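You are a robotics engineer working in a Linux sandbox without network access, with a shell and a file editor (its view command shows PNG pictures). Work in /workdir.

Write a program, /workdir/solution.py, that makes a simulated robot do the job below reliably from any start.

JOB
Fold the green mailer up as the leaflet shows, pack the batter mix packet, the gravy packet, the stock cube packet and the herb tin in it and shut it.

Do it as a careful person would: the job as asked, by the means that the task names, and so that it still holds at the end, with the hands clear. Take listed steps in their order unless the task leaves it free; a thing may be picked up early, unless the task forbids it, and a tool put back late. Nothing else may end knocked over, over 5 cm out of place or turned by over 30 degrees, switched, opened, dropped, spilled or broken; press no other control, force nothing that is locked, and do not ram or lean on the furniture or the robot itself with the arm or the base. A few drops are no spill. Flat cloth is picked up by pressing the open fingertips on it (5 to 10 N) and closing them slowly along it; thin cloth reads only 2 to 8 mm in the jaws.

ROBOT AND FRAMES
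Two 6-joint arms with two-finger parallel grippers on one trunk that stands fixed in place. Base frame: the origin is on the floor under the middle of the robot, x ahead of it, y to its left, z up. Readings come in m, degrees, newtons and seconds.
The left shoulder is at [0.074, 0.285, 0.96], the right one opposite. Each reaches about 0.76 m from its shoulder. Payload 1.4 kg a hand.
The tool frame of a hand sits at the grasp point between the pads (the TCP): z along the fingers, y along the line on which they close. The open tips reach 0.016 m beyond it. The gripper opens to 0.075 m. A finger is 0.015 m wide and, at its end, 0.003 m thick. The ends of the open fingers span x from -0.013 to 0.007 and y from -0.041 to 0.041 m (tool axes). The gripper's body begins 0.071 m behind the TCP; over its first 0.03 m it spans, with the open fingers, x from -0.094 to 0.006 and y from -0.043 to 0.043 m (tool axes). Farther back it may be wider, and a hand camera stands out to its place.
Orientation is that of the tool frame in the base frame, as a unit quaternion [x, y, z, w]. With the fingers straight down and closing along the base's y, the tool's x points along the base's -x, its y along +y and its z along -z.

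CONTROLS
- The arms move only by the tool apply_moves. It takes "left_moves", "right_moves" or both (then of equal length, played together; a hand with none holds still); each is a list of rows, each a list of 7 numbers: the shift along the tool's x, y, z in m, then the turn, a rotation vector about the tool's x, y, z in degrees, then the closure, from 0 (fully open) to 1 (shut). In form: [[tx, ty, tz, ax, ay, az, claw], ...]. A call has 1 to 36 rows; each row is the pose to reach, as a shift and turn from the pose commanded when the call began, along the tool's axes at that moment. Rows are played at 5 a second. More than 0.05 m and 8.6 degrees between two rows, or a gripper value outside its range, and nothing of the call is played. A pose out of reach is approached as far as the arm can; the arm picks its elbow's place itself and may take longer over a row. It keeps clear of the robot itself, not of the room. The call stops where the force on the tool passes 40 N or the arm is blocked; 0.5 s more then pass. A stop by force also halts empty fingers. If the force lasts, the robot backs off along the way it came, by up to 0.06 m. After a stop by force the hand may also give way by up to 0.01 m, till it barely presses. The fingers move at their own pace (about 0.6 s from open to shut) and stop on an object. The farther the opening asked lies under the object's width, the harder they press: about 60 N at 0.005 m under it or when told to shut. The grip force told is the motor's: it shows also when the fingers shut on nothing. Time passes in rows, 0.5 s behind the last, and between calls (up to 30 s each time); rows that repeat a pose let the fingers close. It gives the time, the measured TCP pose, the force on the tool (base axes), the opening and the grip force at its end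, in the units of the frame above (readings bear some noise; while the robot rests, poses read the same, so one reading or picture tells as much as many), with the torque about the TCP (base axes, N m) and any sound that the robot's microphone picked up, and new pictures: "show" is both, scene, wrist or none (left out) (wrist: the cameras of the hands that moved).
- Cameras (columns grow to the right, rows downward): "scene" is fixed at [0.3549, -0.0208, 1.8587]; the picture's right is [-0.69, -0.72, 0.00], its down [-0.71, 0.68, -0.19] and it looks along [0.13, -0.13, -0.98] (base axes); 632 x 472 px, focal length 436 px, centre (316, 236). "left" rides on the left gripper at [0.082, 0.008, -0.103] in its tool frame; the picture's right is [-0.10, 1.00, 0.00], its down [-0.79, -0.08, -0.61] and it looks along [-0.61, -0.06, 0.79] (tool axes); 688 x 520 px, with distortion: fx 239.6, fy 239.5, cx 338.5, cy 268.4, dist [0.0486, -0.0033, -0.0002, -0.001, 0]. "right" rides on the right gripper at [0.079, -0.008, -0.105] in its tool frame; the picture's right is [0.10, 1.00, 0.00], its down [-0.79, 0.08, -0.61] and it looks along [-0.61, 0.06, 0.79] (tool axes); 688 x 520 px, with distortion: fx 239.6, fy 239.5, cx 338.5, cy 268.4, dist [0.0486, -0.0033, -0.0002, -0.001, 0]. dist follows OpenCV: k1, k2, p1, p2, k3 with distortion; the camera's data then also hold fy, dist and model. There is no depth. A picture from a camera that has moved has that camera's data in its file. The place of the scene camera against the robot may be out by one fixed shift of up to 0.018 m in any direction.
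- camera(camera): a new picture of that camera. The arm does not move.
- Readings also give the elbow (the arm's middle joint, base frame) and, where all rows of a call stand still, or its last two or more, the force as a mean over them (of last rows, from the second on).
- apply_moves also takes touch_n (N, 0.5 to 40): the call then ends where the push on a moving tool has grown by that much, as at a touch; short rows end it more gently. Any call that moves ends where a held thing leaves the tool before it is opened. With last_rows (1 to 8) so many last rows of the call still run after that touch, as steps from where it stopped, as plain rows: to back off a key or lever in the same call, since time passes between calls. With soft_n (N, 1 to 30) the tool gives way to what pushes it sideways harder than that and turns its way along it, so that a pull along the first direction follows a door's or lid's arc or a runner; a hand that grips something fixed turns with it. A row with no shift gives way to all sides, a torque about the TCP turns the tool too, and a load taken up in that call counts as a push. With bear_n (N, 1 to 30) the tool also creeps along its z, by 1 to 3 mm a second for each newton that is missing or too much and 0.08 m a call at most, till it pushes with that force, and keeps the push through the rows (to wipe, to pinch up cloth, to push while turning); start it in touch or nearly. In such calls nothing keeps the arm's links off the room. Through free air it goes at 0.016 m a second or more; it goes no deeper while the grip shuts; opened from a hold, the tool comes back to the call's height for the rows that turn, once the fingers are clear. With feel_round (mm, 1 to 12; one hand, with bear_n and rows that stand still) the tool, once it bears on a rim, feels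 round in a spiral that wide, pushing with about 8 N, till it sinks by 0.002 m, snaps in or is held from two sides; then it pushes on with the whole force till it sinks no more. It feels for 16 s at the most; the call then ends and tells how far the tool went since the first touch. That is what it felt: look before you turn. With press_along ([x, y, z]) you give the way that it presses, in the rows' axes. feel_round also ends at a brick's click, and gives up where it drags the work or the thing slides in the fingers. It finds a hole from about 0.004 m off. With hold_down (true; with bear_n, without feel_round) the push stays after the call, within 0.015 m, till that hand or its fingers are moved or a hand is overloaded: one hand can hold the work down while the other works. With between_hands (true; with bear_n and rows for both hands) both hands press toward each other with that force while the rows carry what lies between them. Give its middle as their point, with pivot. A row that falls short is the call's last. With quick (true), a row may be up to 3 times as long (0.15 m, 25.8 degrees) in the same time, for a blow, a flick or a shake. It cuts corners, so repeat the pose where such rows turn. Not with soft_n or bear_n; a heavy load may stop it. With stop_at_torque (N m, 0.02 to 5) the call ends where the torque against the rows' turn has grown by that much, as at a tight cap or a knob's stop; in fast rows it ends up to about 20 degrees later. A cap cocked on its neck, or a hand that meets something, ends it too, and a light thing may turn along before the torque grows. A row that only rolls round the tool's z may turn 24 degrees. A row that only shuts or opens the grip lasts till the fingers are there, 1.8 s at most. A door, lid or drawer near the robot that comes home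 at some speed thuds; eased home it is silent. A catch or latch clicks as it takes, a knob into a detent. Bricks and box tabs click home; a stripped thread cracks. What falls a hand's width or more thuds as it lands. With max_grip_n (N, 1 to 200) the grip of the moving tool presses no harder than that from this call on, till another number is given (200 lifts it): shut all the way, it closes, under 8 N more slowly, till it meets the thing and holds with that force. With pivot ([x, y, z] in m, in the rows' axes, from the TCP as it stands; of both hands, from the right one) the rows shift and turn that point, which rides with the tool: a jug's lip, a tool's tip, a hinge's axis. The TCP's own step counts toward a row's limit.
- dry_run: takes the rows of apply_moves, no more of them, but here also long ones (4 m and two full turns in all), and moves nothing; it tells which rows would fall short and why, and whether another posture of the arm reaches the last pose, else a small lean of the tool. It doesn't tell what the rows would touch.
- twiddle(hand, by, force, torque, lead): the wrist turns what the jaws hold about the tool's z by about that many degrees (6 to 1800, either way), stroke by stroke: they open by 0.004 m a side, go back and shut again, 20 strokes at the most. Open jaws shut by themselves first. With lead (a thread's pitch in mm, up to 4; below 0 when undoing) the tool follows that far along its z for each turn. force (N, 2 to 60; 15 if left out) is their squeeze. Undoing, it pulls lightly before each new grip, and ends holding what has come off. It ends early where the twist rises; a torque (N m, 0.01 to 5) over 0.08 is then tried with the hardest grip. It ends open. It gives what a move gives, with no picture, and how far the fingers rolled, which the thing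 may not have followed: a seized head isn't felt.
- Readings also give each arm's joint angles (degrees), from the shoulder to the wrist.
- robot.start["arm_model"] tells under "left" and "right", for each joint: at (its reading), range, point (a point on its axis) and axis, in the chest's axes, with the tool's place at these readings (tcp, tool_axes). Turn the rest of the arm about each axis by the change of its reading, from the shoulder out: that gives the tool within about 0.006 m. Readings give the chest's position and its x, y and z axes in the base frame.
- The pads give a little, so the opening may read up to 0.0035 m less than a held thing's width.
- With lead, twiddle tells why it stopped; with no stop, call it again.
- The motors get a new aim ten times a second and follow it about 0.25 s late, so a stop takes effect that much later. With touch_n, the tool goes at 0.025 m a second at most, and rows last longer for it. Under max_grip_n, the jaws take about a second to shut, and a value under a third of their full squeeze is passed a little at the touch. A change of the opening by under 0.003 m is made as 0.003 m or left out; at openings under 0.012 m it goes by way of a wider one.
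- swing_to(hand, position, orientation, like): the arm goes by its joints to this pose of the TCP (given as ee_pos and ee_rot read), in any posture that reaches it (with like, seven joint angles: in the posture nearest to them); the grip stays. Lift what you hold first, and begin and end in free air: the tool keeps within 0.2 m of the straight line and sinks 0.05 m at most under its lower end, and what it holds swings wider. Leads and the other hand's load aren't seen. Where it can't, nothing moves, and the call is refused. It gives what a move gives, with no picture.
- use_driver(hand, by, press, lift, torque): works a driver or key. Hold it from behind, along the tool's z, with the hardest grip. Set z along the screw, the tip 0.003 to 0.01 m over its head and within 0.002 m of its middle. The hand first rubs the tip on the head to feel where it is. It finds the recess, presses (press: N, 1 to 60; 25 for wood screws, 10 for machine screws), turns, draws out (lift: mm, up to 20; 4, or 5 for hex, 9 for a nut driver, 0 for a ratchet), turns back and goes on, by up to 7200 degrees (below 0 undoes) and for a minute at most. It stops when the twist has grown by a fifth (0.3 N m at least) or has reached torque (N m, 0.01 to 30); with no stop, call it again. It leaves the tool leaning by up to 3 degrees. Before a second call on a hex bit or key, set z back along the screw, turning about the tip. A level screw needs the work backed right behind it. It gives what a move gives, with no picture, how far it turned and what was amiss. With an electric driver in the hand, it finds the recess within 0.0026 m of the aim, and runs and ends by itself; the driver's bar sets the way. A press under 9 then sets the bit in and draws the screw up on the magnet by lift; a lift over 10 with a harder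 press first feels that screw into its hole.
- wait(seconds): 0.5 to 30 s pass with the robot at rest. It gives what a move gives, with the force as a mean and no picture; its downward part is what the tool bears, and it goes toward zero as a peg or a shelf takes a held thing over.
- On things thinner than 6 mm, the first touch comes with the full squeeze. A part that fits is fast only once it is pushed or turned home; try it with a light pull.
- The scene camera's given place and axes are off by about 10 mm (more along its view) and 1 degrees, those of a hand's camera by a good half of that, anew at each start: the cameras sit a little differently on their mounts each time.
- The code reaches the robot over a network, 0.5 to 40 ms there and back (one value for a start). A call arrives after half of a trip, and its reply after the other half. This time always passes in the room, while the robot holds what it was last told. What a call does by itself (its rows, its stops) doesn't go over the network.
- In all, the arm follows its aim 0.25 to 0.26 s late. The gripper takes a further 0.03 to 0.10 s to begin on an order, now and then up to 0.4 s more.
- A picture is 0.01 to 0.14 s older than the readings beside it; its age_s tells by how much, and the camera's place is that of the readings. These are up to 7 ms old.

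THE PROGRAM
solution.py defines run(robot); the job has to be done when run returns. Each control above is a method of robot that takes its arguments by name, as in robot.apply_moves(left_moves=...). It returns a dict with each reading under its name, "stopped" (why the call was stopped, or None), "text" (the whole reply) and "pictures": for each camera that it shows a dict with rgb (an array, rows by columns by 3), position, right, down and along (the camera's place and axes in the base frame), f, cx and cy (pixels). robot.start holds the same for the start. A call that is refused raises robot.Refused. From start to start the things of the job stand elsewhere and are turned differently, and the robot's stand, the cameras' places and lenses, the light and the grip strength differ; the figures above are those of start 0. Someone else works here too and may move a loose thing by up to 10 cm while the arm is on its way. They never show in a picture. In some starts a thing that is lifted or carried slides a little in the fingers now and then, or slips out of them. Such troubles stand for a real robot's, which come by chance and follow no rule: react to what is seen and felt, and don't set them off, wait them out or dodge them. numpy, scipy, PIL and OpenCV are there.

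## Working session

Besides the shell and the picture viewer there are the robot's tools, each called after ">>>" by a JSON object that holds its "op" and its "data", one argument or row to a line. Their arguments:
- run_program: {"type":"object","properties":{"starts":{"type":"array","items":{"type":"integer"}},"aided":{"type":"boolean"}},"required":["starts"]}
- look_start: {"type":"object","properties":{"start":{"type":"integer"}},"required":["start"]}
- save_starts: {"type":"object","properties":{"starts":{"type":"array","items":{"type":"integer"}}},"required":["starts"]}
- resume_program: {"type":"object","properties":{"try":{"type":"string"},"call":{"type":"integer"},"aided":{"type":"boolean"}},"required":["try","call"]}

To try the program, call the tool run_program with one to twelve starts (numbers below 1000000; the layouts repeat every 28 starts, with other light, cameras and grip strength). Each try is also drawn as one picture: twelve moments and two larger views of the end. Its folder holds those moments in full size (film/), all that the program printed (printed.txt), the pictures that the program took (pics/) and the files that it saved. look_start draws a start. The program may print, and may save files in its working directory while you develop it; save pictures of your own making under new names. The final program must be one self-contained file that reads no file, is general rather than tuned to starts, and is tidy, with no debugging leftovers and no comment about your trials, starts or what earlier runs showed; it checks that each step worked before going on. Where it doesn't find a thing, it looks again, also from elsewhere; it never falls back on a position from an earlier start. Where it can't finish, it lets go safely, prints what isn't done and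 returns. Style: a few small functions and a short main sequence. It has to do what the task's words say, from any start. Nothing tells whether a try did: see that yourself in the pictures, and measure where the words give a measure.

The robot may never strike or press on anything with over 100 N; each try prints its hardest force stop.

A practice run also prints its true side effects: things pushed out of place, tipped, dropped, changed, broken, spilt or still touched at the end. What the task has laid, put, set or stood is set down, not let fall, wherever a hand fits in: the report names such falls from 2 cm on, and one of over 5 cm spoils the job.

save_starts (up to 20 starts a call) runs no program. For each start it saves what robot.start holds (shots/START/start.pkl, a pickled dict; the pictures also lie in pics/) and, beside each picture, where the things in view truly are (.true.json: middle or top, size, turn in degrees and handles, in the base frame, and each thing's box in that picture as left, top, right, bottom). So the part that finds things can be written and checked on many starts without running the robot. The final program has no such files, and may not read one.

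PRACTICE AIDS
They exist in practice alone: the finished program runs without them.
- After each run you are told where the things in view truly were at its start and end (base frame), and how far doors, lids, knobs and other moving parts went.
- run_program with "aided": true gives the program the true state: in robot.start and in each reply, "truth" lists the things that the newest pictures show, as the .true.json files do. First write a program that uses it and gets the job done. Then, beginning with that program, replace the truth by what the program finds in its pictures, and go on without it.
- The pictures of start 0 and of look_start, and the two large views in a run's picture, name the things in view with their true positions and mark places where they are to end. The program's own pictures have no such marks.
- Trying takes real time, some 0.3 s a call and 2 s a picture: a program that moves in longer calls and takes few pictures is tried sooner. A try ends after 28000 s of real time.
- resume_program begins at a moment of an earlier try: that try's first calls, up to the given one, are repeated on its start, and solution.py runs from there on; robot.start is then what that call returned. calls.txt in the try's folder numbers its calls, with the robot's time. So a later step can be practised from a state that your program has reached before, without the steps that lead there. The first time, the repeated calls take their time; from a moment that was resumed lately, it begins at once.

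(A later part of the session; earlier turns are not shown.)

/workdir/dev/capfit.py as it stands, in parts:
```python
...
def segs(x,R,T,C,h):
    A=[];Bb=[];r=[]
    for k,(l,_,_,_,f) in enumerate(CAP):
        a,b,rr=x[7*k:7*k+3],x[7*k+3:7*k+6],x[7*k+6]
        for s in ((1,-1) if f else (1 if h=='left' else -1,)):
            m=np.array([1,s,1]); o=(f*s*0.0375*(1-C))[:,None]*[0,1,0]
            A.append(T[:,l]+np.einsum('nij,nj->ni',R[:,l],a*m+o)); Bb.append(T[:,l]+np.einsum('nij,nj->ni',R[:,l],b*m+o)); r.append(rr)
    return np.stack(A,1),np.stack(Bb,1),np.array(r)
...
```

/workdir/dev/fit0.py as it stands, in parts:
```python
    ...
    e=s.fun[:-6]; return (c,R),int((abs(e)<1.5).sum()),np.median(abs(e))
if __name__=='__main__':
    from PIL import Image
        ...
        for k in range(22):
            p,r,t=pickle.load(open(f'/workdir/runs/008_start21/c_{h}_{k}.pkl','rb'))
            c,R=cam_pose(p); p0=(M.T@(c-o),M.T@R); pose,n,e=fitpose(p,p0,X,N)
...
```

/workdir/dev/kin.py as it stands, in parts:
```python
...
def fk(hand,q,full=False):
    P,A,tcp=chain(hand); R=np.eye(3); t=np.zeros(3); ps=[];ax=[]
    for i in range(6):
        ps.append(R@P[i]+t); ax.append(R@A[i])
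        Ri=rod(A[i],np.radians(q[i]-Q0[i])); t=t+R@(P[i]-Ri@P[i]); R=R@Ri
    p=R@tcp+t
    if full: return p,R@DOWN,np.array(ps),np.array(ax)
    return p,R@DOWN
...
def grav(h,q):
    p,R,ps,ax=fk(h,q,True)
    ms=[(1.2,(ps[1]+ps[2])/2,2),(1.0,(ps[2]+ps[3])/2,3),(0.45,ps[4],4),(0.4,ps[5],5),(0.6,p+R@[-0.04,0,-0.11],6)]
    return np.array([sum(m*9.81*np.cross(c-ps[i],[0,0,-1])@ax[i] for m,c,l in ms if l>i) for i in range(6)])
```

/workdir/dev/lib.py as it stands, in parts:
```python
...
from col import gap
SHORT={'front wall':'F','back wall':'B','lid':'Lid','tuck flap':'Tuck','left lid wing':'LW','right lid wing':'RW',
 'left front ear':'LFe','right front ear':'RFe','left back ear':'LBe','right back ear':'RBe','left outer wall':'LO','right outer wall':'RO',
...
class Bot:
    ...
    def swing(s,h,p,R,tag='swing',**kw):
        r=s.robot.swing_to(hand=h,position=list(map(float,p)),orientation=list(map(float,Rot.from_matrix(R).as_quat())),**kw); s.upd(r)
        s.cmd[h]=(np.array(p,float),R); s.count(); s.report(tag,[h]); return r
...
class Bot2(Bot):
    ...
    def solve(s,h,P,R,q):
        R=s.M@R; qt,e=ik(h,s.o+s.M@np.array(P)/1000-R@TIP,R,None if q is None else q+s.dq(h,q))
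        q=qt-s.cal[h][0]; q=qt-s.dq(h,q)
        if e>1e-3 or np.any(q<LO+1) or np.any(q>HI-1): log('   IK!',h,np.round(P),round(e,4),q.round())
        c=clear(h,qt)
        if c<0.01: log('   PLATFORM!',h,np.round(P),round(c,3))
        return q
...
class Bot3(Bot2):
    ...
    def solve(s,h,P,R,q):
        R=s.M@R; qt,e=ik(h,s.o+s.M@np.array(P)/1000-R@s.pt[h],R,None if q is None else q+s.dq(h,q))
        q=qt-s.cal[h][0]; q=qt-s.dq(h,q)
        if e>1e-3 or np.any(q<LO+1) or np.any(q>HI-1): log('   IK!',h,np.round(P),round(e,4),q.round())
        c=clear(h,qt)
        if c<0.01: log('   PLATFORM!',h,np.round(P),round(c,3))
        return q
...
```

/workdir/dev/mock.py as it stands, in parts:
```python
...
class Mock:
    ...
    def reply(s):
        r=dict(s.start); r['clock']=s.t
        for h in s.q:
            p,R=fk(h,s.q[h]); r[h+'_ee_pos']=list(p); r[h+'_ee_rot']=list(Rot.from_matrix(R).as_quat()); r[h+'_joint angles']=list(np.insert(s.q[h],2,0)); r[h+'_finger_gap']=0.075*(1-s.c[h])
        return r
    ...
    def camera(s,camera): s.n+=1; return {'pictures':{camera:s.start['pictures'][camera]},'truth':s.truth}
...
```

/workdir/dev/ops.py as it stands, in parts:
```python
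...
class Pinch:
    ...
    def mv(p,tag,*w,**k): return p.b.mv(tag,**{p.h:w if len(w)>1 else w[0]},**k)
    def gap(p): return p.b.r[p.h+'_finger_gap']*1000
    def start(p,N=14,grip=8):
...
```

View /workdir/view/w.png

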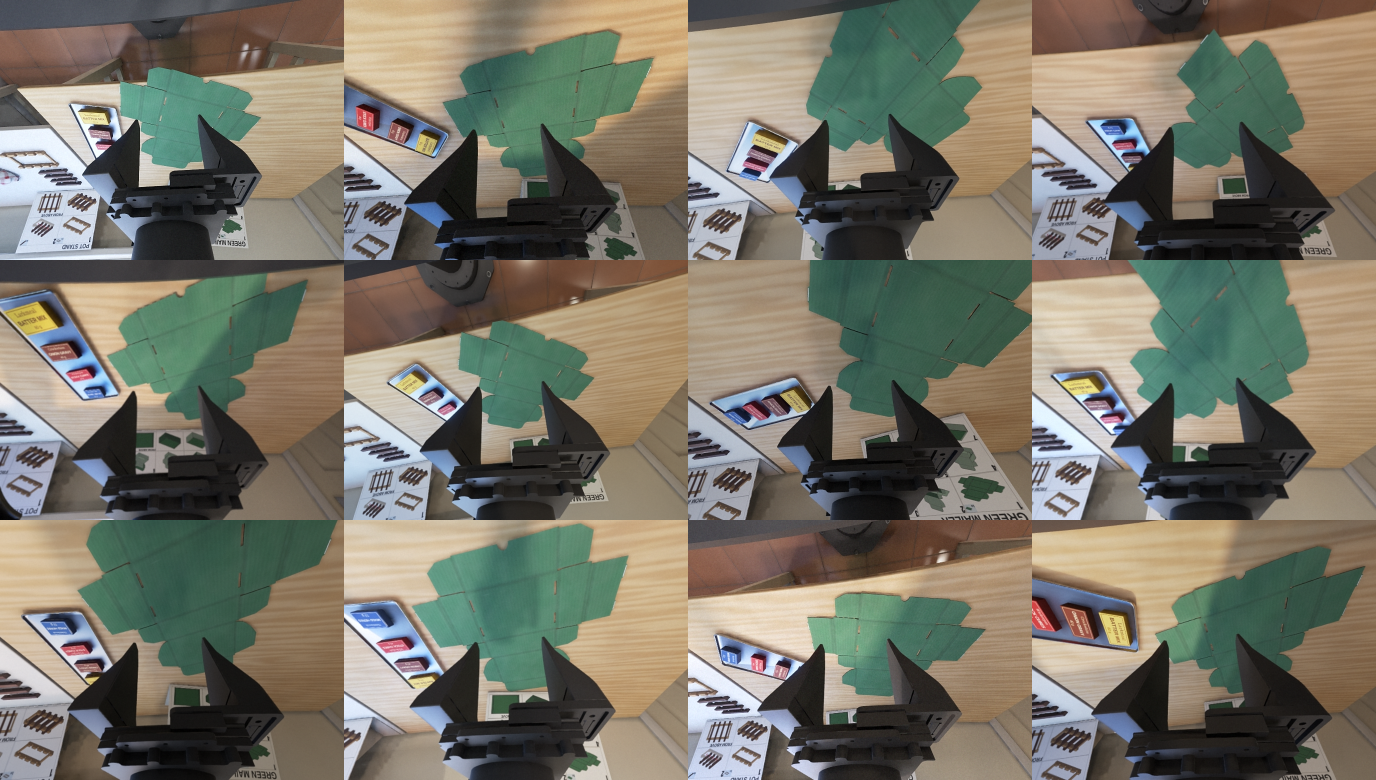

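```bash
mkdir -p /workdir/src; cd /workdir/src; cat > a_base.py <<'E'
"""Fold the green mailer, pack the three packets and the herb tin in it, and shut it.

A model of the mailer's panels is fitted to the pictures. The fit tells where the mailer
lies, how far each crease is folded, and how far the arms are off their readings. Each
step is planned from that fit, checked with new pictures, and repeated if it fell short.

Lengths are in mm, angles in degrees and forces in N. In the mailer's frame the origin
lies on the table under the middle of its floor, x points to its right wall and y to its lid.
"""
import re
from collections import namedtuple

import cv2
import numpy as np
from scipy.ndimage import map_coordinates
from scipy.optimize import least_squares
from scipy.spatial.transform import Rotation

TABLE = 740.0
SIDE = {'left': -1, 'right': 1}
OTHER = {'left': 'right', 'right': 'left'}


class Unfinished(Exception):
    """A step that can't be done."""


# ---------------------------------------------------------------- geometry

def vec(*values):
    return np.array(values, float)


def unit(v):
    return v / (np.linalg.norm(v, axis=-1, keepdims=True) + 1e-12)


def cos(angle):
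    return np.cos(np.radians(angle))


def sin(angle):
    return np.sin(np.radians(angle))


def atan(y, x):
    return np.degrees(np.arctan2(y, x))


def heading(angle):
    return vec(cos(angle), sin(angle), 0)


def turn(rotation_vector):
    return cv2.Rodrigues(np.radians(np.array(rotation_vector, float)))[0]


def turn_between(a, b):
    """The rotation vector, in a's axes, that takes orientation a to b."""
    return np.degrees(cv2.Rodrigues(a.T @ b)[0].ravel())


def rx(angle):
    return turn([angle, 0, 0])


def rz(angle):
    return turn([0, 0, angle])


def blend(a, b, share):
    return a @ turn(share * turn_between(a, b))


UP = vec(0, 0, 1)
FINGERS_DOWN = np.diag([-1.0, 1, -1])


def lean(roll, toward=0, tilt=0):
    """Fingers down, their sloping side facing `roll`, their tips swung `toward` a heading."""
    return turn(np.cross(heading(toward), UP) * tilt) @ rz(roll) @ FINGERS_DOWN


# ---------------------------------------------------------------- the arms' build

JOINT_LOW = vec(-148, -88, 2, -88, 2, -118)
JOINT_HIGH = vec(173, 118, 175, 88, 178, 118)
JOINT_ZERO = vec(0, 0, 90, 90, 90, 0)
JOINT_POINTS = vec((60, 0, 919.1), (80, 0, 960), (80, 0, 1224), (325, 0, 1284), (325, 0, 1210), (325, 0, 1174.7))
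JOINT_STIFFNESS = vec(80, 80, 80, 10, 10, 10) * 1000 * np.pi / 180    # N mm a degree
FINGERTIP = vec(-3, 0, 16)
FULL_GAP = 75.0

Posture = namedtuple('Posture', 'tcp rot points axes')


def posture(hand, joints):
    """The tool's pose and the joints' axes in the base frame."""
    s = -SIDE[hand]
    shoulder = vec(0, 300 * s, 0)
    rest_axes = vec((0, 0, -s), (0, 1, 0), (0, 1, 0), (0, 1, 0), (s, 0, 0), (0, 0, s))
    rot, shift, points, axes = np.eye(3), shoulder, [], []
    for point, axis, angle in zip(JOINT_POINTS, rest_axes, joints - JOINT_ZERO):
        points.append(rot @ point + shift)
        axes.append(rot @ axis)
        rot = rot @ turn(axis * angle)
        shift = points[-1] - rot @ point
    return Posture(rot @ vec(281, 0, 1043.7) + shift, rot @ FINGERS_DOWN, np.array(points), np.array(axes))


def joints_for(hand, tcp, rot):
    """The joint angles of a tool pose. Those of a pose out of reach lie outside their range."""
    s = -SIDE[hand]
    wrist = tcp + rot @ vec(-44, 0, -166.3) - vec(60, 300 * s, 960)
    azimuth = atan(wrist[1], wrist[0])
    m = rz(-azimuth) @ rot @ FINGERS_DOWN
    pitch, swing, roll = atan(m[0, 2], m[2, 2]), atan(-m[1, 2], np.hypot(m[1, 0], m[1, 1])), atan(m[1, 0], m[1, 1])
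    out, up = np.hypot(*wrist[:2]) - 20 + 74 * sin(pitch), wrist[2] + 74 * cos(pitch)
    upper, fore = 264, np.hypot(245, 60)
    elbow = np.degrees(np.arccos(np.clip((out ** 2 + up ** 2 - upper ** 2 - fore ** 2) / (2 * upper * fore), -1, 1)))
    lift = atan(out, up) - atan(fore * sin(elbow), upper + fore * cos(elbow))
    bend = elbow + atan(60, 245) if elbow > 0 else upper + fore - np.hypot(out, up)
    return vec(-s * azimuth, lift, bend, pitch - lift - bend + 180, 90 + s * swing, s * roll)


def joint_room(joints):
    """How far the nearest joint is from its limit; a stretched elbow counts as one."""
    return min((joints - JOINT_LOW).min(), (JOINT_HIGH - joints).min(), joints[2] - 25)


def nearest_joints(hand, place, rot, point):
    """Joint angles that bring a point of the tool to a place, giving up some lean if need be."""
    joints = joints_for(hand, place - rot @ point, rot)
    if joint_room(joints) >= 2:
        return joints

    def miss(q):
        pose = posture(hand, q)
        return np.r_[pose.tcp + pose.rot @ point - place, 0.3 * turn_between(pose.rot, rot)]

    low, high = JOINT_LOW + vec(2, 2, 25, 2, 2, 2), JOINT_HIGH - 2
    return least_squares(miss, np.clip(joints, low + 1, high - 1), bounds=(low, high), max_nfev=30).x


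def weight_torques(hand, joints):
    """What the arm's own weight loads each joint with, in N m."""
    pose = posture(hand, joints)
    p = pose.points
    links = ((1.2, (p[1] + p[2]) / 2), (1.0, (p[2] + p[3]) / 2), (0.45, p[4]), (0.4, p[5]),
             (0.6, pose.tcp + pose.rot @ vec(-40, 0, -110)))
    levers = np.cross(pose.axes, UP)
    torques = np.zeros(6)
    for carried_by, (mass, middle) in enumerate(links, 2):
        torques[:carried_by] += mass * 9.81e-3 * np.sum((middle - p) * levers, axis=1)[:carried_by]
    return torques


def arm_balls(hand, joints, gap):
    """Middles and radii of balls that fill the arm. The last three are its camera and bracket."""
    pose = posture(hand, joints)
    p = pose.points
    limbs = [*np.linspace(p[1], p[2], 6), *np.linspace(p[2], p[3], 6)[1:], p[4] + 30 * -SIDE[hand] * pose.axes[4]]
    tool = [(-44, 0, z, 38) for z in (-165, -135)]
    tool += [(x, y, -90, 26) for x in (-72, -44, -16) for y in (-28, 28)]
    for s in (-1, 1):
        tool += [(x, s * (gap / 2 + y), z, r) for x, y, z, r in
                 ((-3, 1, 11, 6), (-6, 1, 0, 9), (-11, 1, -14, 13), (-10, 4, -34, 16), (-28, 4, -36, 16),
                  (-12, 8, -58, 18), (-44, 8, -60, 18))]
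    tool = np.array(tool + [(25, 0, -112, 16), (52, 0, -118, 16), (86, 0, -112, 28)])
    middles = np.r_[limbs, pose.tcp + tool[:, :3] @ pose.rot.T]
    return middles, np.r_[np.full(len(limbs), 46), tool[:, 3]]
E
cat > b_model.py <<'E'


# ---------------------------------------------------------------- the mailer's build

CARD = 3.0
Panel = namedtuple('Panel', 'parent hinge outward outline')


def make_panels():
    """The flat blank, with each panel after the one that it hangs on."""
    def whole(half):
        return half + [(-x, y) for x, y in half[::-1]]

    ear = [(105, 69), (162, 69), (166, 73), (166, 113.5), (141, 126), (105, 128.5)]
    wing = [(96.5, 133), (112, 139), (125, 149), (140, 167), (152.3, 188), (152.3, 234), (96.5, 254)]
    panels = {
        'floor': Panel(None, (0, 0), 0, whole([(108, -66.5), (108, 66.5)])),
        'front': Panel('floor', (0, -66.5), -90,
                       whole([(0, -120.5), (7.4, -123.6), (10.5, -131), (105, -131), (105, -66.5)])),
        'back': Panel('floor', (0, 66.5), 90, whole([(105, 66.5), (105, 131)])),
        'lid': Panel('back', (0, 131), 90, whole([(96.5, 131), (96.5, 260.7)])),
        'tuck': Panel('lid', (0, 260.7), 90, whole([(92, 260.7), (92, 299), (89, 309), (82, 316), (72, 319)])),
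    }
    for hand, s in SIDE.items():
        for name, parent, hinge, outline in (
                ('front ear', 'front', 105, [(x, -y) for x, y in ear[::-1]]),
                ('back ear', 'back', 105, ear),
                ('wing', 'lid', 96.5, wing),
                ('outer', 'floor', 108, [(108, -67.3), (173.3, -67.3), (173.3, 67.3), (108, 67.3)]),
                ('top', hand + ' outer', 173.3, [(173.3, -63), (180, -63), (180, 63), (173.3, 63)]),
                ('inner', hand + ' top', 180, [(180, -63), (243, -60), (243, 60), (180, 63)])):
            panels[f'{hand} {name}'] = Panel(parent, (s * hinge, 0), 90 - 90 * s,
                                             [(s * x, y) for x, y in outline[::s]])
    return panels


PANELS = make_panels()
CREASES = list(PANELS)[1:]
MAP_ORIGIN, MAP_SCALE = vec(260, 140), 2


def hangs_on(name, crease):
    return name is not None and (name == crease or hangs_on(PANELS[name].parent, crease))


def make_panel_map():
    """The flat blank as a picture of panel numbers, with -1 where there is no card."""
    picture = np.full((470 * MAP_SCALE, 520 * MAP_SCALE), -1, np.int16)
    for number, panel in enumerate(PANELS.values()):
        cv2.fillPoly(picture, [np.int32(np.round((panel.outline + MAP_ORIGIN) * MAP_SCALE))], number)
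    return picture


PANEL_MAP = make_panel_map()
MOVED_BY = np.array([[hangs_on(name, crease) for crease in CREASES] for name in PANELS])


def panel_at(flat):
    """The numbers of the panels at points of the flat blank."""
    cell = np.clip((flat[..., :2] + MAP_ORIGIN) * MAP_SCALE + 0.5, 0, vec(*PANEL_MAP.shape[::-1]) - 1).astype(int)
    return PANEL_MAP[cell[..., 1], cell[..., 0]]


Rim = namedtuple('Rim', 'panel flat outward cut')


def make_rim(spacing=6):
    """Points along the panels' outlines; `cut` marks those on an open cut edge."""
    rows = []
    for number, panel in enumerate(PANELS.values()):
        corners = np.c_[panel.outline, np.zeros(len(panel.outline))]
        for a, b in zip(corners, np.roll(corners, -1, axis=0)):
            count = int(np.linalg.norm(b - a) / spacing)
            rows += [(number, a + (b - a) * (k + 0.5) / count, np.cross(unit(b - a), UP)) for k in range(count)]
    panel, flat, outward = map(np.array, zip(*rows))
    tab = (abs(flat[:, 0]) > 242) & (abs(abs(flat[:, 1]) - 35) < 14)
    return Rim(*(part[~tab] for part in (panel, flat, outward, panel_at(flat + outward) < 0)))


RIM = make_rim()


class Shape:
    """The mailer with its creases at given angles: for each panel, flat points map to rot @ point + shift."""

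    def __init__(self, angles, origin=vec(0, 0, 0), yaw=0.0):
        placed = {'floor': (rz(yaw), origin + UP * CARD / 2)}
        self.hinges = []
        for name in CREASES:
            panel = PANELS[name]
            rot, shift = placed[panel.parent]
            hinge, axis = vec(*panel.hinge, 0), heading(panel.outward - 90)
            folded = rot @ turn(axis * angles.get(name, 0))
            placed[name] = (folded, shift + (rot - folded) @ hinge)
            self.hinges.append((rot @ hinge + shift, rot @ axis))
        self.placed = placed
        self.rots, self.shifts = map(np.array, zip(*placed.values()))

    def point(self, name, x, y, inward=0.0):
        """A point of the flat blank, `inward` off the middle of the card toward its inner face."""
        rot, shift = self.placed[name]
        return rot @ vec(x, y, inward) + shift

    def inward(self, name):
        return self.placed[name][0][:, 2]

    def outlines(self):
        return [np.array([self.point(name, *corner) for corner in panel.outline]) for name, panel in PANELS.items()]

    def first_hit(self, eye, targets):
        """Where the rays from the eye meet card, as a share of the way to their targets."""
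        start = np.einsum('pij,pi->pj', self.rots, eye - self.shifts)[:, None]
        rays = (targets - eye) @ self.rots
        share = -start[..., 2] / (rays[..., 2] + 1e-9)
        on_card = panel_at(start + share[..., None] * rays) == np.arange(len(PANELS))[:, None]
        return np.where(on_card & (share > 0), share, np.inf).min(axis=0)
E
cat > c_track.py <<'E'


# ---------------------------------------------------------------- pictures

Lens = namedtuple('Lens', 'eye axes')
Edges = namedtuple('Edges', 'panel points across open')


def greenness(rgb):
    """Above 0.06 on the mailer's faces; below it on wood, on grey things and on the card's cut edges."""
    red, green, blue = cv2.split(cv2.GaussianBlur(rgb.astype(np.float32), (0, 0), 0.7))
    return (green - np.maximum(red, 0.88 * blue)) / (green + red + 20)


def twists(points, axes):
    """The motions (shift of the base frame's origin, turn) made by a degree about each axis."""
    return np.radians(np.c_[np.cross(points, axes), axes])


def pose_twists(place, axes):
    return np.r_[np.c_[axes.T, np.zeros((3, 3))], twists(np.tile(place, (3, 1)), axes.T)]


def read_pose(reply, hand):
    return vec(*reply[hand + '_ee_pos']) * 1000, Rotation.from_quat(reply[hand + '_ee_rot']).as_matrix()


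def read_joints(reply, hand):
    return joints_for(hand, *read_pose(reply, hand))


class View:
    """A picture with the readings that go with it."""

    def __init__(self, camera, picture, reply):
        self.camera, self.rgb = camera, picture['rgb']
        self.green = greenness(self.rgb)
        self.focal = vec(picture['f'], picture.get('fy', picture['f']))
        self.centre = vec(picture['cx'], picture['cy'])
        self.distortion = vec(*picture.get('dist', np.zeros(5)))
        axes = Rotation.from_matrix(vec(picture['right'], picture['down'], picture['along']).T).as_matrix()
        self.given = Lens(vec(*picture['position']) * 1000, axes)
        self.joints = {hand: read_joints(reply, hand) for hand in SIDE}
        self.gaps = {hand: reply[hand + '_finger_gap'] * 1000 for hand in SIDE}

    def pixels(self, lens, points):
        local = (points - lens.eye) @ lens.axes
        flat = local[..., :2] / np.maximum(local[..., 2:], 1)
        k1, k2, p1, p2, _ = self.distortion
        square = np.minimum(np.sum(flat ** 2, axis=-1, keepdims=True), 6)
        bent = flat * (1 + k1 * square + k2 * square ** 2 + 2 * np.clip(flat, -3, 3) @ [[p2], [p1]]) + square * [p2, p1]
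        return bent * self.focal + self.centre

    def on_level(self, lens, pixels, height):
        """The points at a height over the table that these pixels show."""
        flat = cv2.undistortPoints(((pixels - self.centre) / self.focal).reshape(-1, 1, 2), np.eye(3), self.distortion)
        rays = np.c_[flat[:, 0], np.ones(len(flat))] @ lens.axes.T
        return lens.eye + rays * (TABLE + height - lens.eye[2]) / np.minimum(rays[:, 2:], -1e-3)

    def holds(self, pixels, margin=4):
        return np.all((pixels > margin) & (pixels < vec(*self.green.shape[::-1]) - margin), axis=-1)

    def green_at(self, pixels):
        return map_coordinates(self.green, [pixels[..., 1], pixels[..., 0]], order=1, mode='nearest')

    def edges(self, lens, shape, balls, chosen=slice(None)):
        """The points of the rim at which green should end in this picture.

        `across` is a step of about a pixel off the card; `open` marks those with no card behind.
        """
        panel, flat, outward, cut = (part[chosen] for part in RIM)
        rots = shape.rots[panel]
        points = np.einsum('nij,nj->ni', rots, flat) + shape.shifts[panel]
        outward, normal = np.einsum('nij,nj->ni', rots, outward), rots[:, :, 2]
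        normal = normal * np.sign(np.sum(normal * (lens.eye - points), axis=1, keepdims=True))
        points = points + normal * CARD / 2
        reach = np.linalg.norm(points - lens.eye, axis=1)
        sight = (points - lens.eye) / reach[:, None]
        across = unit(np.cross(sight, np.cross(normal, outward)))
        across *= np.sign(np.sum(across * outward, axis=1, keepdims=True))
        pixel = reach / self.focal[0]
        cut_width = -CARD * np.sum(across * normal, axis=1) / pixel
        across *= pixel[:, None]
        is_open = np.isinf(shape.first_hit(lens.eye, points + across * (3 + 4 / pixel[:, None])))
        seen = self.holds(self.pixels(lens, points)) & (sight @ lens.axes[:, 2] > 0.3)
        seen &= is_open | (cut & (cut_width > 1.2))
        seen &= (1 - shape.first_hit(lens.eye, points)) * reach < 1
        seen &= np.isfinite(shape.first_hit(lens.eye, points - across * (2 + 1 / pixel[:, None])))
        middles, radii = balls
        along = np.clip(sight @ (middles - lens.eye).T, 0, reach[:, None])
        seen &= np.all(np.linalg.norm(lens.eye + along[..., None] * sight[:, None] - middles, axis=2) > radii, axis=1)
        return Edges(panel[seen], points[seen], across[seen], is_open[seen])

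    def edge_strength(self, lens, edges, radius):
        """Steps across each edge, and how plainly green ends at each of them."""
        start = self.pixels(lens, edges.points)
        step = self.pixels(lens, edges.points + edges.across) - start
        steps = np.arange(-radius - 6, radius + 6.01, 0.5)
        line = start[:, None] + steps[:, None] * step[:, None]
        aside = step[:, None, ::-1] * [1.5, -1.5]
        green = sum(self.green_at(line + k * aside) for k in (-1, 0, 1)) / 3
        at = np.arange(12, len(steps) - 12)
        plain = (green[:, at - 5] > 0.06) & (np.minimum(green[:, at + 2], green[:, at + 4]) < 0.07)
        plain &= ~edges.open[:, None] | (green[:, at + 11] < 0.06)
        return steps[at], np.where(plain, np.maximum(green[:, at - 2] - green[:, at + 2], 0), 0)


# ---------------------------------------------------------------- fitting the model to pictures

ARM_DOUBTS = {
    'offset': vec(1.2, 3, 3, 3.5, 1.5, 1.5),            # of each joint's reading
    'sag': vec(1e-3, 0.12, 0.12, 0.5, 0.5, 0.5),        # degrees for each N m of the arm's weight
    'local': vec(0.15, 0.2, 0.2, 0.3, 0.3, 0.3),        # what holds only near the posture last seen
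    'mount': vec(2.5, 2.5, 2.5, 0.5, 0.5, 0.5),         # of the hand's camera, in the tool's axes
}
LOCAL_RANGE = 60.0


class Tracker:
    """A Kalman filter over the mailer's place and creases and the errors of the cameras and arms."""

    def __init__(self):
        doubts = {'place': vec(30, 30, 10), 'scene': vec(14, 14, 20, 1, 1, 1)}
        doubts.update({name: vec(0.3) for name in CREASES})
        doubts.update({f'{hand} {name}': doubt for hand in SIDE for name, doubt in ARM_DOUBTS.items()})
        ends = np.cumsum([len(doubt) for doubt in doubts.values()])
        self.part = {name: slice(end - len(doubt), end) for (name, doubt), end in zip(doubts.items(), ends)}
        self.state = np.zeros(ends[-1])
        self.cover = np.diag(np.concatenate(list(doubts.values())) ** 2)
        self.seen_at = {hand: np.zeros(6) for hand in SIDE}

    def __getitem__(self, name):
        return self.state[self.part[name]]

    def assume(self, name, value, doubt):
        part = self.part[name]
        self.state[part] = value
        self.cover[part, :] = self.cover[:, part] = 0
        self.loosen(name, doubt)

    def loosen(self, name, doubt):
        part = self.part[name]
        self.cover[part, part] += np.diag(np.atleast_1d(doubt) ** 2)

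    def doubt(self, name):
        return np.sqrt(np.diag(self.cover)[self.part[name]])

    def angles(self):
        return {name: self[name][0] for name in CREASES}

    def frame(self):
        x, y, yaw = self['place']
        return vec(x, y, TABLE), yaw

    def shape(self, changes=()):
        return Shape({**self.angles(), **dict(changes)}, *self.frame())

    def nearness(self, hand, joints):
        return np.exp(-np.linalg.norm(joints - self.seen_at[hand]) / LOCAL_RANGE)

    def joint_errors(self, hand, joints):
        return (self[hand + ' offset'] + self[hand + ' sag'] * weight_torques(hand, joints)
                + self[hand + ' local'] * self.nearness(hand, joints))

    def lens(self, view):
        """The camera's true pose, and how it moves with each number of the state."""
        motions = np.zeros((len(self.state), 6))
        hand = view.camera
        if hand == 'scene':
            error = self['scene']
            lens = Lens(view.given.eye + view.given.axes @ error[:3], view.given.axes @ turn(error[3:]))
            motions[self.part['scene']] = pose_twists(*lens)
            return lens, motions
        joints, error = view.joints[hand], self[hand + ' mount']
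        read, true = posture(hand, joints), posture(hand, joints + self.joint_errors(hand, joints))
        lens = Lens(true.tcp + true.rot @ (read.rot.T @ (view.given.eye - read.tcp) + error[:3]),
                    true.rot @ turn(error[3:]) @ read.rot.T @ view.given.axes)
        by_joint = twists(true.points, true.axes)
        motions[self.part[hand + ' offset']] = motions[self.part[hand + ' local']] = by_joint
        motions[self.part[hand + ' sag']] = by_joint * weight_torques(hand, joints)[:, None]
        motions[self.part[hand + ' mount']] = pose_twists(lens.eye, true.rot)
        return lens, motions

    def balls(self, view):
        """What the arms hide from this camera."""
        middles, radii = [], []
        for hand, joints in view.joints.items():
            balls = arm_balls(hand, joints + self.joint_errors(hand, joints), view.gaps[hand])
            keep = slice(-3 if hand == view.camera else None)
            middles.append(balls[0][keep])
            radii.append(balls[1][keep] + (1 if hand == view.camera else 6))
        return np.concatenate(middles), np.concatenate(radii)

    def take_in(self, view):
        """Forget as much of an arm's local error as it has moved since its last picture."""
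        hand = view.camera
        if hand in SIDE:
            kept = 0.9 * self.nearness(hand, view.joints[hand])
            part = self.part[hand + ' local']
            self.state[part] *= kept
            self.cover[part, :] *= kept
            self.cover[:, part] *= kept
            self.loosen(hand + ' local', ARM_DOUBTS['local'] * np.sqrt(1 - kept ** 2))
            self.seen_at[hand] = view.joints[hand]

    def measure(self, view, shape, widest):
        """For each edge that was found: how far off it is, how that changes with the state, and its noise."""
        lens, camera_motions = self.lens(view)
        edges = view.edges(lens, shape, self.balls(view))
        pixel = np.linalg.norm(edges.across, axis=1)
        pull = edges.across / pixel[:, None] ** 2
        wrench = np.c_[pull, np.cross(edges.points, pull)]
        slopes = -wrench @ camera_motions.T
        slopes[:, self.part['place']] = wrench @ pose_twists(self.frame()[0], np.eye(3))[[0, 1, 5]].T
        creases = slice(self.part[CREASES[0]].start, self.part[CREASES[-1]].stop)
        slopes[:, creases] = wrench @ twists(*map(np.array, zip(*shape.hinges))).T * MOVED_BY[edges.panel]
        noise = np.hypot(0.4, 0.7 / pixel)
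        radius = np.minimum(3 * np.sqrt(np.sum(slopes @ self.cover * slopes, axis=1)), widest) + 2.5 * noise
        steps, strength = view.edge_strength(lens, edges, int(radius.max(initial=1)) + 2)
        nearby = np.clip(1 - (steps / radius[:, None]) ** 2, 0, 1)
        best = np.argmax((np.minimum(strength, 0.06) + 0.1 * strength) * nearby, axis=1)
        peak = strength ** 2 * (abs(steps - steps[best, None]) <= 2)
        found = (strength * (nearby > 0)).max(axis=1, initial=0) > 0.035
        off = peak @ steps / (peak.sum(axis=1) + 1e-12)
        return off[found], slopes[found], noise[found], len(found)

    def refine(self, views):
        """Fit the state to the views. Gives how many edges then agree, and how many should."""
        prior, information = self.state.copy(), np.linalg.inv(self.cover)
        for widest in (45, 45, 32, 22, 14, 9, 5, 3, 1.5, 1):
            shape = self.shape()
            *parts, expected = zip(*(self.measure(view, shape, widest) for view in views))
            off, slopes, noise = map(np.concatenate, parts)
            change = np.zeros(len(prior))
            for spread in (widest, widest / 3, widest / 6):
                rest = off - slopes @ change
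                scale = np.hypot(noise, spread / 2)
                weights = 1 / (8 * scale ** 2 * (1 + (rest / (1.5 * scale)) ** 2))
                total = information + slopes.T * weights @ slopes
                change = np.linalg.solve(total, slopes.T * weights @ off + information @ (prior - self.state))
            self.state = self.state + change
        self.cover = np.linalg.inv(total)
        return int(np.sum(abs(off - slopes @ change) < 2 * noise + 0.5)), sum(expected)

    def agreement(self, views, crease, choices):
        """How well the pictures bear out each choice of angles for a crease and those that hang on it."""
        chosen = MOVED_BY[RIM.panel, CREASES.index(crease)]
        shapes = [self.shape(choice) for choice in choices]
        scores = np.zeros(len(choices))
        for view in views:
            lens, balls = self.lens(view)[0], self.balls(view)
            for k, shape in enumerate(shapes):
                edges = view.edges(lens, shape, balls, chosen)
                steps, strength = view.edge_strength(lens, edges, 7)
                slack = 1.2 + 2.5 / np.linalg.norm(edges.across, axis=1, keepdims=True)
                hits = np.minimum(strength / 0.05, 1) * np.clip(1.5 - abs(steps) / slack, 0, 1)
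                scores[k] += np.sum(hits.max(axis=1, initial=0) - 0.4)
        return scores

    def search(self, view, yaws):
        """Look for the mailer's outline all over the scene camera's picture."""
        lens, _ = self.lens(view)
        evidence = np.float32((view.green > 0.07) * 1.0 - (view.green < -0.04))
        evidence = cv2.copyMakeBorder(evidence, *[80] * 4, cv2.BORDER_CONSTANT)
        origin, best = self.frame()[0], []
        for yaw in yaws:
            outlines = [view.pixels(lens, outline) for outline in Shape(self.angles(), origin, yaw).outlines()]
            low, high = np.concatenate(outlines).min(axis=0), np.concatenate(outlines).max(axis=0)
            stamp = np.zeros(np.int32(high - low + 2)[::-1], np.float32)
            for outline in outlines:
                cv2.fillPoly(stamp, [np.int32(outline - low + 0.5)], 1)
            _, score, _, corner = cv2.minMaxLoc(cv2.matchTemplate(evidence, stamp, cv2.TM_CCORR))
            best.append((score, yaw, *(view.pixels(lens, origin) - low + corner - 80)))
        _, yaw, *pixel = max(best)
        self.assume('place', [*view.on_level(lens, vec(*pixel), 0)[0, :2], yaw], vec(20, 20, 5))
E
cat > /workdir/dev/build.sh <<'E'
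cd /workdir; cat src/[a-z]_*.py > dev/core.py
E
bash /workdir/dev/build.sh; cat > /tmp/t2.py <<'E'
import sys,pickle,json,time; sys.path.insert(0,'/workdir/dev')
from core import *
import kin
np.set_printoptions(precision=2,suppress=True,linewidth=200)
rng=np.random.default_rng(0)
for h in SIDE:
    q=vec(20,30,100,20,70,50)+rng.normal(size=6)*10; P=posture(h,q); print(P.tcp-kin.fk(h,q)[0]*1000,joints_for(h,P.tcp,P.rot)-q,weight_torques(h,q),kin.grav(h,q))
for s in range(28):
    r=pickle.load(open(f'/workdir/shots/{s}/start.pkl','rb')); m=[t for t in json.load(open(f'/workdir/shots/{s}/pics/000_left.true.json'))['things']+json.load(open(f'/workdir/shots/{s}/pics/000_scene.true.json'))['things'] if t['name']=='green mailer'][0]
    tr=vec(m['centre'][0]*1000,m['centre'][1]*1000,m['yaw']); t0=time.time()
    T=Tracker(); V={c:View(c,p,r) for c,p in r['pictures'].items()}; T.assume('place',[380,180,-90],vec(20,20,5))
    T.search(V['scene'],range(-270,90,8)); T.search(V['scene'],T['place'][2]+np.arange(-8,9,2)); e0=T['place']-tr
    a=T.refine([V['scene']]); e1=T['place']-tr
    T.take_in(V['left']); b=T.refine([V['left']])
    print(s,e0.round(),a,e1.round(1),b,(T['place']-tr).round(1),T['left offset'].round(1),round(time.time()-t0,1),abs(V['left'].joints['left']-np.delete(r['left_joint angles'],2)).max().round(2))
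E
python3 /tmp/t2.py
```

```text
[ 0. -0.  0.] [ 0. -0.  0. -0.  0. -0.] [ 0.    8.49  4.7   0.58  0.2  -0.01] [ 0.    8.65  4.86  0.74  0.2  -0.01]
[-0. -0.  0.] [-0. -0.  0. -0. -0. -0.] [ 0.   10.19  5.17  0.94  0.17 -0.02] [ 0.   10.32  5.3   1.07  0.17 -0.02]
0 [10. 10. -1.] (234, 239) [ 6.8 11.  -0.7] (173, 222) [-10.7   0.9  -0.1] [-0.2  0.6 -0.3  0.2  2.4 -1.2] 0.5 0.12
1 [14. 18. -1.] (224, 229) [11.7 18.5 -0.6] (210, 223) [ 7.9  8.5 -0.8] [-0.7 -1.4 -0.5 -0.1  1.7  0.5] 0.5 0.09
2 [5. 2. 1.] (212, 216) [1.  5.8 0.5] (221, 226) [-1.8  1.5  0.6] [-0.1 -0.8  0.1  2.5  1.  -0.2] 0.5 0.09
3 [-13.   1.   1.] (267, 275) [-7.2 -3.2  0.3] (225, 228) [ 1.2 -6.2  0.5] [-0.1  0.2  1.3 -1.6 -0.7  0.1] 0.5 0.04
4 [ 3. -6.  0.] (172, 220) [-5.  -7.7 -0.1] (159, 175) [-5.8  3.2 -0.1] [ 0.5  0.3 -0.7  2.   1.3 -0.1] 0.4 0.04
5 [ 21. -50.   1.] (190, 205) [ 13.5 -33.3  -0.3] (169, 174) [  5.1 -11.7  -0.5] [ 0.4  2.  -1.8  2.4  1.9  0.2] 0.5 0.12
6 [-4. -9.  0.] (202, 204) [ 1.6 -9.9  0.6] (216, 225) [ 1.6  1.1 -0.4] [-0.9 -0.4 -0.9  3.1  1.4  1.9] 0.4 0.04
7 [ 24. -14.   0.] (211, 223) [25.3 -7.   0.1] (200, 206) [18.1  0.9 -0.2] [-0.1  2.  -0.7 -3.8  0.8  0.4] 0.4 0.09
8 [-7.  4.  1.] (183, 185) [-4.4  5.8  0.2] (192, 206) [5.6 5.1 0.3] [ 0.4  0.1  0.7 -3.3  1.3 -0.1] 0.4 0.07
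9 [ 0. -9.  0.] (266, 279) [-3.2 -5.2  0.7] (228, 242) [17.8  1.7  0.7] [-0.8 -0.9  1.7 -3.   1.   3.1] 0.5 0.07
10 [-5. 10. -1.] (215, 216) [-13.9   6.3  -0.9] (208, 223) [ 1.3  4.7 -1.3] [-0.5 -0.4  2.4 -5.   2.6  1. ] 0.5 0.06
11 [-1. 19.  0.] (191, 194) [-1.3 14.9  0.4] (239, 245) [-7.   3.9  0.2] [-0.7 -0.5  0.9  3.1  0.2  0.3] 0.5 0.19
12 [-12.  26.   1.] (236, 236) [-13.3  27.9   0.9] (201, 207) [-4.   6.4  2. ] [ 0.7 -1.6  1.3  0.   2.3 -2.2] 0.4 0.06
13 [ 5. 21.  1.] (263, 276) [10.6 16.7  0.4] (215, 226) [1.8 8.9 0.6] [-0.2 -0.1 -0.1 -0.3  3.6 -0.7] 0.4 0.07
14 [11. 10.  0.] (168, 197) [11.6 10.8  0.1] (165, 170) [-4.1  2.4  0.5] [ 0.4  0.  -0.5  2.9  1.1 -1.8] 0.4 0.05
15 [-2. 13.  1.] (211, 220) [-0.4 15.7  0.3] (239, 244) [9.2 7.5 0.2] [-0.5 -1.3  1.1 -0.7  0.8  0.6] 0.4 0.05
16 [4. 4. 1.] (183, 186) [8.4 7.4 0.5] (186, 192) [3.6 2.7 0.1] [-0.7  0.3 -0.1 -0.7 -0.3  0.6] 0.4 0.16
17 [ -7. -18.   0.] (245, 270) [-11.8  -4.4   0.7] (179, 182) [6.1 1.4 1. ] [-0.2 -0.4  0.9 -3.3  1.1  1.7] 0.4 0.08
18 [ 6.  7. -1.] (250, 257) [1.1 9.9 0. ] (217, 227) [-7.1 -1.  -0.1] [-0.4  0.6 -0.2  1.7  0.5 -0.5] 0.5 0.09
19 [22. -7. -1.] (151, 154) [23.6 -8.4  0.1] (188, 192) [14.8 -6.   0.4] [ 0.3  0.2 -1.1 -1.3 -0.5 -0.9] 0.4 0.09
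20 [20.  0. -1.] (195, 197) [15.6  2.1 -0.3] (232, 240) [13.   2.  -0.7] [-0.6 -1.  -0.7  1.9  0.5  0.8] 0.4 0.14
21 [ -9. -22.  -1.] (184, 188) [-10.3 -16.7  -1.1] (212, 219) [ 7.3 -8.8 -1.3] [ 1.3  0.1  0.  -3.1  1.  -0.5] 0.4 0.21
22 [ 8. 20. -1.] (246, 250) [ 9.7 15.  -0.3] (220, 227) [11.2  4.9  0.3] [ 0.5 -1.6 -0.  -1.7  0.7 -1.4] 0.4 0.06
23 [18. -0.  0.] (219, 227) [15.1 -0.9 -0.5] (171, 196) [ 0.3  4.5 -0.4] [-0.1  0.7 -1.5  1.7 -0.2 -0.4] 0.5 0.1
24 [-25. -19.   1.] (197, 204) [-15.4 -13.6   0.5] (213, 226) [-13.8  -1.    0.5] [ 0.4  1.2 -0.   1.1  2.   0. ] 0.4 0.12
25 [ -7. -18.   0.] (243, 245) [-10.2 -12.5  -0.8] (219, 233) [15.1 -5.5 -1.4] [-0.3 -1.2  1.5 -5.2 -1.   1.5] 0.5 0.12
26 [ -5. -15.   0.] (219, 220) [ -2.6 -14.1  -0.6] (211, 223) [-2.2 -3.4 -0.4] [ 0.8  0.1 -1.   0.2  2.3 -0.7] 0.5 0.08
27 [-34.  -0.   1.] (177, 179) [-28.2   3.1   1. ] (215, 239) [-11.2   4.7   0.8] [ 0.   0.5  1.6 -1.1  2.3  1.2] 0.4 0.06
```

```bash
cd /workdir; cat > dev/vis.py <<'E'
import sys,pickle,json,time,glob,os; sys.path.insert(0,'/workdir/dev')
from core import *
from PIL import Image
np.set_printoptions(precision=2,suppress=True,linewidth=220)
TRUE={'front':'front wall','back':'back wall','lid':'lid','tuck':'tuck flap'}
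for h in SIDE: TRUE.update({f'{h} front ear':f'{h} front ear',f'{h} back ear':f'{h} back ear',f'{h} wing':f'{h} lid wing',f'{h} outer':f'{h} outer wall',f'{h} top':f'{h} wall top',f'{h} inner':f'{h} inner wall'})
AB={'front':'F','back':'B','lid':'Lid','tuck':'Tk'}
for h in SIDE: AB.update({f'{h} {n}':h[0].upper()+a for n,a in(('front ear','Fe'),('back ear','Be'),('wing','W'),('outer','O'),('top','T'),('inner','I'))})
def overlay(T,v):
    im=np.ascontiguousarray(v.rgb.copy()); lens=T.lens(v)[0]; E=v.edges(lens,T.shape(),T.balls(v)); st,S=v.edge_strength(lens,E,2)
    for u,o,s in zip(v.pixels(lens,E.points),E.open,S.max(axis=1,initial=0)):
        cv2.circle(im,(int(u[0]*16),int(u[1]*16)),18,((255,255,0) if o else (0,255,255)) if s>.035 else (255,0,255),-1,cv2.LINE_AA,4)
    return im if v.camera=='scene' else im[::-1,::-1]
def sheet(ims,name,cols=2,sc=1):
    ims=[cv2.resize(np.ascontiguousarray(i),None,fx=sc,fy=sc,interpolation=cv2.INTER_AREA) for i in ims]
    h,w=max(i.shape[0] for i in ims),max(i.shape[1] for i in ims); W=np.zeros((h*((len(ims)+cols-1)//cols),w*cols,3),np.uint8)
    for k,i in enumerate(ims): W[h*(k//cols):h*(k//cols)+i.shape[0],w*(k%cols):w*(k%cols)+i.shape[1]]=i
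    Image.fromarray(W).save(f'/workdir/view/{name}.png')
def tip_in_box(T,h,q):
    P=posture(h,q+T.joint_errors(h,q)); o,yaw=T.frame(); return rz(-yaw)@(P.tcp+P.rot@FINGERTIP-o)
E
cat > /tmp/t3.py <<'E'
import sys; sys.path.insert(0,'/workdir/dev')
from vis import *
r=pickle.load(open('/workdir/shots/21/start.pkl','rb')); T=Tracker(); V=View('scene',r['pictures']['scene'],r); T.assume('place',[380,180,-90],vec(20,20,5))
T.search(V,range(-270,90,8)); T.refine([V]); E=[]
for k in range(22):
    s=''
    for h in SIDE:
        p,r,t=pickle.load(open(f'/workdir/runs/008_start21/c_{h}_{k}.pkl','rb')); v=View(h,p,r); a=tip_in_box(T,h,v.joints[h]); T.take_in(v); n=T.refine([v]); e=tip_in_box(T,h,v.joints[h])-a; E.append(e)
        s+=f' {n} {e.round(1)}'
    print(k,s,(T['place']-[413.5,92,-101.5]).round(1))
print(np.sqrt((np.array(E)[10:]**2).mean(0)))
for h in SIDE: print([T[f'{h} {n}'] for n in ARM_DOUBTS])
pickle.dump(T,open('/tmp/T21.pkl','wb'))
E
python3 /tmp/t3.py; ls runs/0[6-9]*/*_scene.pkl | sed 's/_scene.pkl//; s/runs.//; s/_start21//' | tr '\n' ' '
```

```text
0  (160, 165) [25.3 -2.2  7.4] (147, 172) [10.9 12.1 -8. ] [ 2.6 -5.9 -1.2]
1  (163, 180) [-1.3 -2.7 -0.8] (157, 194) [ 2.2  1.9 -3.8] [ 5.  -5.9 -1.5]
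2  (116, 119) [-1.4 -1.1 -1.5] (163, 201) [0.7 0.5 1.3] [ 4.6 -6.9 -1.5]
3  (160, 186) [0.7 1.9 1.6] (115, 136) [-3.3  0.6  0. ] [ 5.7 -8.6 -1.8]
4  (175, 192) [0.9 1.5 1.8] (165, 172) [-0.   0.6  0.9] [ 6.5 -9.2 -1.8]
5  (98, 124) [-1.9 -0.  -1.7] (144, 173) [ 1.9  0.2 -1.5] [ 5.7 -9.7 -1.9]
6  (195, 215) [1.4 0.3 0.8] (185, 218) [-1.8  0.7  0.5] [  5.7 -10.5  -2. ]
7  (126, 133) [-1.4  0.6 -0.8] (160, 187) [-1.7 -3.2 -1.8] [  5.2 -10.2  -2. ]
8  (155, 175) [0.9 0.3 1. ] (184, 209) [ 0.7  0.1 -1.1] [  4.8 -10.3  -2. ]
9  (148, 184) [-0.1  0.7  1. ] (173, 198) [-0.6 -1.   0.9] [  4.8 -10.4  -2. ]
10  (132, 140) [-2.3  1.  -1.7] (171, 188) [-0.6 -1.  -0.7] [  4.5 -10.1  -2. ]
11  (196, 238) [0.6 1.1 0.8] (152, 179) [ 1.2  1.  -0.3] [ 4.6 -9.9 -2. ]
12  (139, 140) [ 1.3  0.8 -2.8] (199, 230) [-1.  -1.1  2.2] [ 4.3 -9.6 -1.9]
13  (150, 194) [-1.  -0.3 -0.8] (167, 190) [-0.6 -0.5  0.1] [ 4.3 -9.9 -1.9]
14  (219, 231) [1.  0.1 2.3] (149, 180) [-0.5 -1.1  1. ] [  4.3 -10.4  -1.9]
15  (84, 124) [-0.6 -0.4  0.7] (166, 198) [-0.6 -0.7 -0.8] [  4.3 -10.6  -1.9]
16  (149, 171) [-1.2  0.1 -0. ] (198, 217) [-0.3  0.1  0.6] [  4.5 -10.8  -1.9]
17  (116, 139) [-1.2 -0.8 -1. ] (135, 162) [0.7 0.6 0.2] [  4.4 -10.7  -1.9]
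18  (150, 175) [1.  0.3 0.6] (161, 197) [-1.4 -1.1 -0.1] [  4.3 -10.8  -1.9]
19  (134, 161) [-1.8  0.5  0.2] (107, 119) [-0.7 -2.9  1.5] [  4.8 -10.4  -1.8]
20  (210, 224) [1.2 1.9 0.1] (144, 149) [-1.3 -0.7  0.1] [  4.5 -10.5  -1.8]
21  (120, 143) [-1.3 -1.2 -0.5] (156, 194) [ 0.6  0.2 -2. ] [  4.5 -10.6  -1.8]
[1.19 1.05 1.18]
[array([ 2.02, -1.39,  0.72, -3.37,  0.82, -0.87]), array([ 0.  ,  0.07,  0.04,  0.21, -0.22,  0.03]), array([-0.06, -0.04,  0.09,  0.12,  0.07, -0.01]), array([-0.75,  1.34,  1.7 , -0.38, -0.04, -0.01])]
[array([-1.76,  1.2 , -1.22,  2.9 ,  0.45, -1.09]), array([ 0.  , -0.01,  0.01,  0.23,  0.38,  0.02]), array([ 0.03,  0.16,  0.05, -0.07, -0.13, -0.13]), array([ 2.33,  1.19,  0.41, -0.38,  0.22, -0.25])]
061/s0 061/s1 062/lift 062/low 062/s1 062/s2 062/s3 063/b 064/s1 064/s2 065/s1 065/s2 065/s3 065/s4 065/s5 065/s6 065/s7 066/s6 066/s7 067/s6 067/s7 068/a 068/b 068/c 069/h 069/s6 069/s7 070/e0 070/h 070/s6 070/s7 071/h 072/s0 072/s1 072/s2 072/s3 072/s4 072/s6 072/s7 073/p0 073/p1 073/p2 074/p0 074/p11 075/l0 075/l1 075/l2 075/p0 075/p11 076/l0 076/l1 076/l2 077/l0 077/l1 077/l2 078/l1 079/l1 079/l2 079/l3 079/p0 079/p1-1 079/w0 079/w1 081/w1 081/w2 081/wm-1 081/wm1 082/c0 082/c1 082/w2 082/wm1 083/b0 083/b1 084/c1 084/c2 084/c3 084/c4 084/g0 085/c1 085/c2 085/c3 085/c4 085/c5 086/c2 086/c3 086/c4 086/h0 087/c2 087/c3 087/c4 087/c5 088/c5 088/s0 088/s1 088/s2 088/s3 088/s4 088/t0 088/t1 089/c5 089/s1 089/s2 089/s3 089/s4 089/t1 090/c5 090/s1 090/s2 090/s3 090/s4 090/t1 
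```

```bash
cd /workdir; cat > /tmp/t4.py <<'E'
import sys; sys.path.insert(0,'/workdir/dev')
from vis import *
def load(name):
    run,n=name.split('/'); V=[]
    for c in('scene','left','right'):
        p,r,now=pickle.load(open(f'/workdir/runs/{run}_start21/{n}_{c}.pkl','rb')); V.append(View(c,p,r))
    H=[pickle.load(open(f,'rb')) for f in glob.glob(f'/workdir/runs/{run}_start21/st/r*.pkl')]; H.sort(key=lambda x:-abs(x['clock']-r['clock'])); tr={}
    for x in H: tr.update({t['name'].replace('green mailer ',''):t for t in x.get('truth',[])})
    tr.update(now); m=tr['green mailer']
    return V,vec(m['centre'][0]*1000,m['centre'][1]*1000,m['yaw']),{k:tr[v]['now'] if v in tr else None for k,v in TRUE.items()}
if __name__=='__main__':
  rng=np.random.default_rng(0); ims=[]
  for name in '072/s0 072/s1 072/s2 072/s3 072/s4 072/s6 072/s7 075/p0 077/l1 079/w1 079/l3 081/w2 086/h0 088/t1 090/s3 090/c5'.split():
    V,pl,A=load(name); T=pickle.load(open('/tmp/T21.pkl','rb')); T.assume('place',pl+[4.5,-10,-1.8]+rng.normal(size=3)*[10,10,4],vec(12,12,5))
    for k,a in A.items(): T.assume(k,(a or 0)+rng.normal()*2,3)
    for v in V: T.take_in(v)
    t0=time.time(); n=T.refine(V)
    print(name,n,(T['place']-pl).round(1),' '.join(f"{AB[k]}={a:.0f}{T[k][0]-a:+.0f}({T.doubt(k)[0]:.0f})" if a is not None else AB[k]+'?' for k,a in A.items() if a is None or abs(T[k][0]-a)>2.5),round(time.time()-t0,1))
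    if name in('072/s3','072/s6','079/w1'): ims+=[overlay(T,v) for v in V[1:]]
  sheet(ims,'o',2)
E
python3 /tmp/t4.py
```

```text
072/s0 (632, 683) [ 6.5 -9.  -1.2] LI=1-3(2) 0.3
072/s1 (669, 736) [ 7.7 -8.8 -1.7]  0.3
072/s2 (543, 616) [ 7.3 -7.8 -2. ]  0.2
072/s3 (463, 507) [ 6.3 -8.7 -1.5] LI=0-4(2) RT=0+4(3) 0.2
072/s4 (608, 748) [  8.1 -10.5  -2.1] B=89-4(1) Lid=-1+4(1) LW=19+3(2) RW=0+4(1) 0.3
072/s6 (376, 510) [ 9.7 -8.2 -2.8] B=89-3(1) Lid=-1+4(1) LW=19+5(2) RO=90-3(2) 0.2
072/s7 (385, 543) [ 9.4 -8.4 -2.7] B=89-3(1) Lid=-1+4(1) RO=90-3(1) 0.2
075/p0 (402, 492) [ 8.8 -9.7 -2.2] Lid=-1+3(1) Tk? LW=19+3(2) RFe=90-5(2) 0.2
077/l1 (378, 435) [ 7.2 -9.4 -2.3] B=89-3(1) Lid=-1+4(1) Tk? LFe=90-5(3) LW=26+4(2) LI=-0+3(2) RO=90+3(2) 0.2
079/w1 (375, 478) [ 7.  -9.  -1.6] Tk=-1+3(1) RFe? RO=90+3(3) 0.2
079/l3 (507, 629) [ 6.7 -8.  -1.5] B=89-3(1) Lid=-1+4(1) LFe=90-3(1) LBe=90-3(1) LO=90-3(1) LI=98-3(3) RFe? RW=0+3(1) RT=80-3(3) 0.2
081/w2 (611, 721) [ 7.6 -9.3 -1.7] Tk=-1+4(1) LFe=90-3(2) LBe=90-4(2) LI=97-4(3) RFe=90-3(2) 0.3
086/h0 (526, 642) [ 5.9 -8.6 -1.8] LFe=90-3(3) LBe? LT=82-4(3) RO=90+3(2) 0.2
088/t1 (464, 596) [ 6.9 -8.7 -1.7] LBe? LW=84-3(2) LO? LI=97+5(3) RFe=90-3(1) RBe? 0.3
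090/s3 (526, 716) [  8.2 -10.3  -1.9] B=91+4(0) Lid=71-3(1) Tk=102+3(1) LFe=90-3(3) LBe? LO? LI=97-3(3) RFe=90+3(3) RBe? RO=90+4(1) RI=98-6(3) 0.3
090/c5 (716, 928) [  9.3 -13.1  -1.6] Lid=91-6(1) LBe? LO? RFe=90-4(2) RBe? RO=90+3(1) RI=98-8(3) 0.3
```

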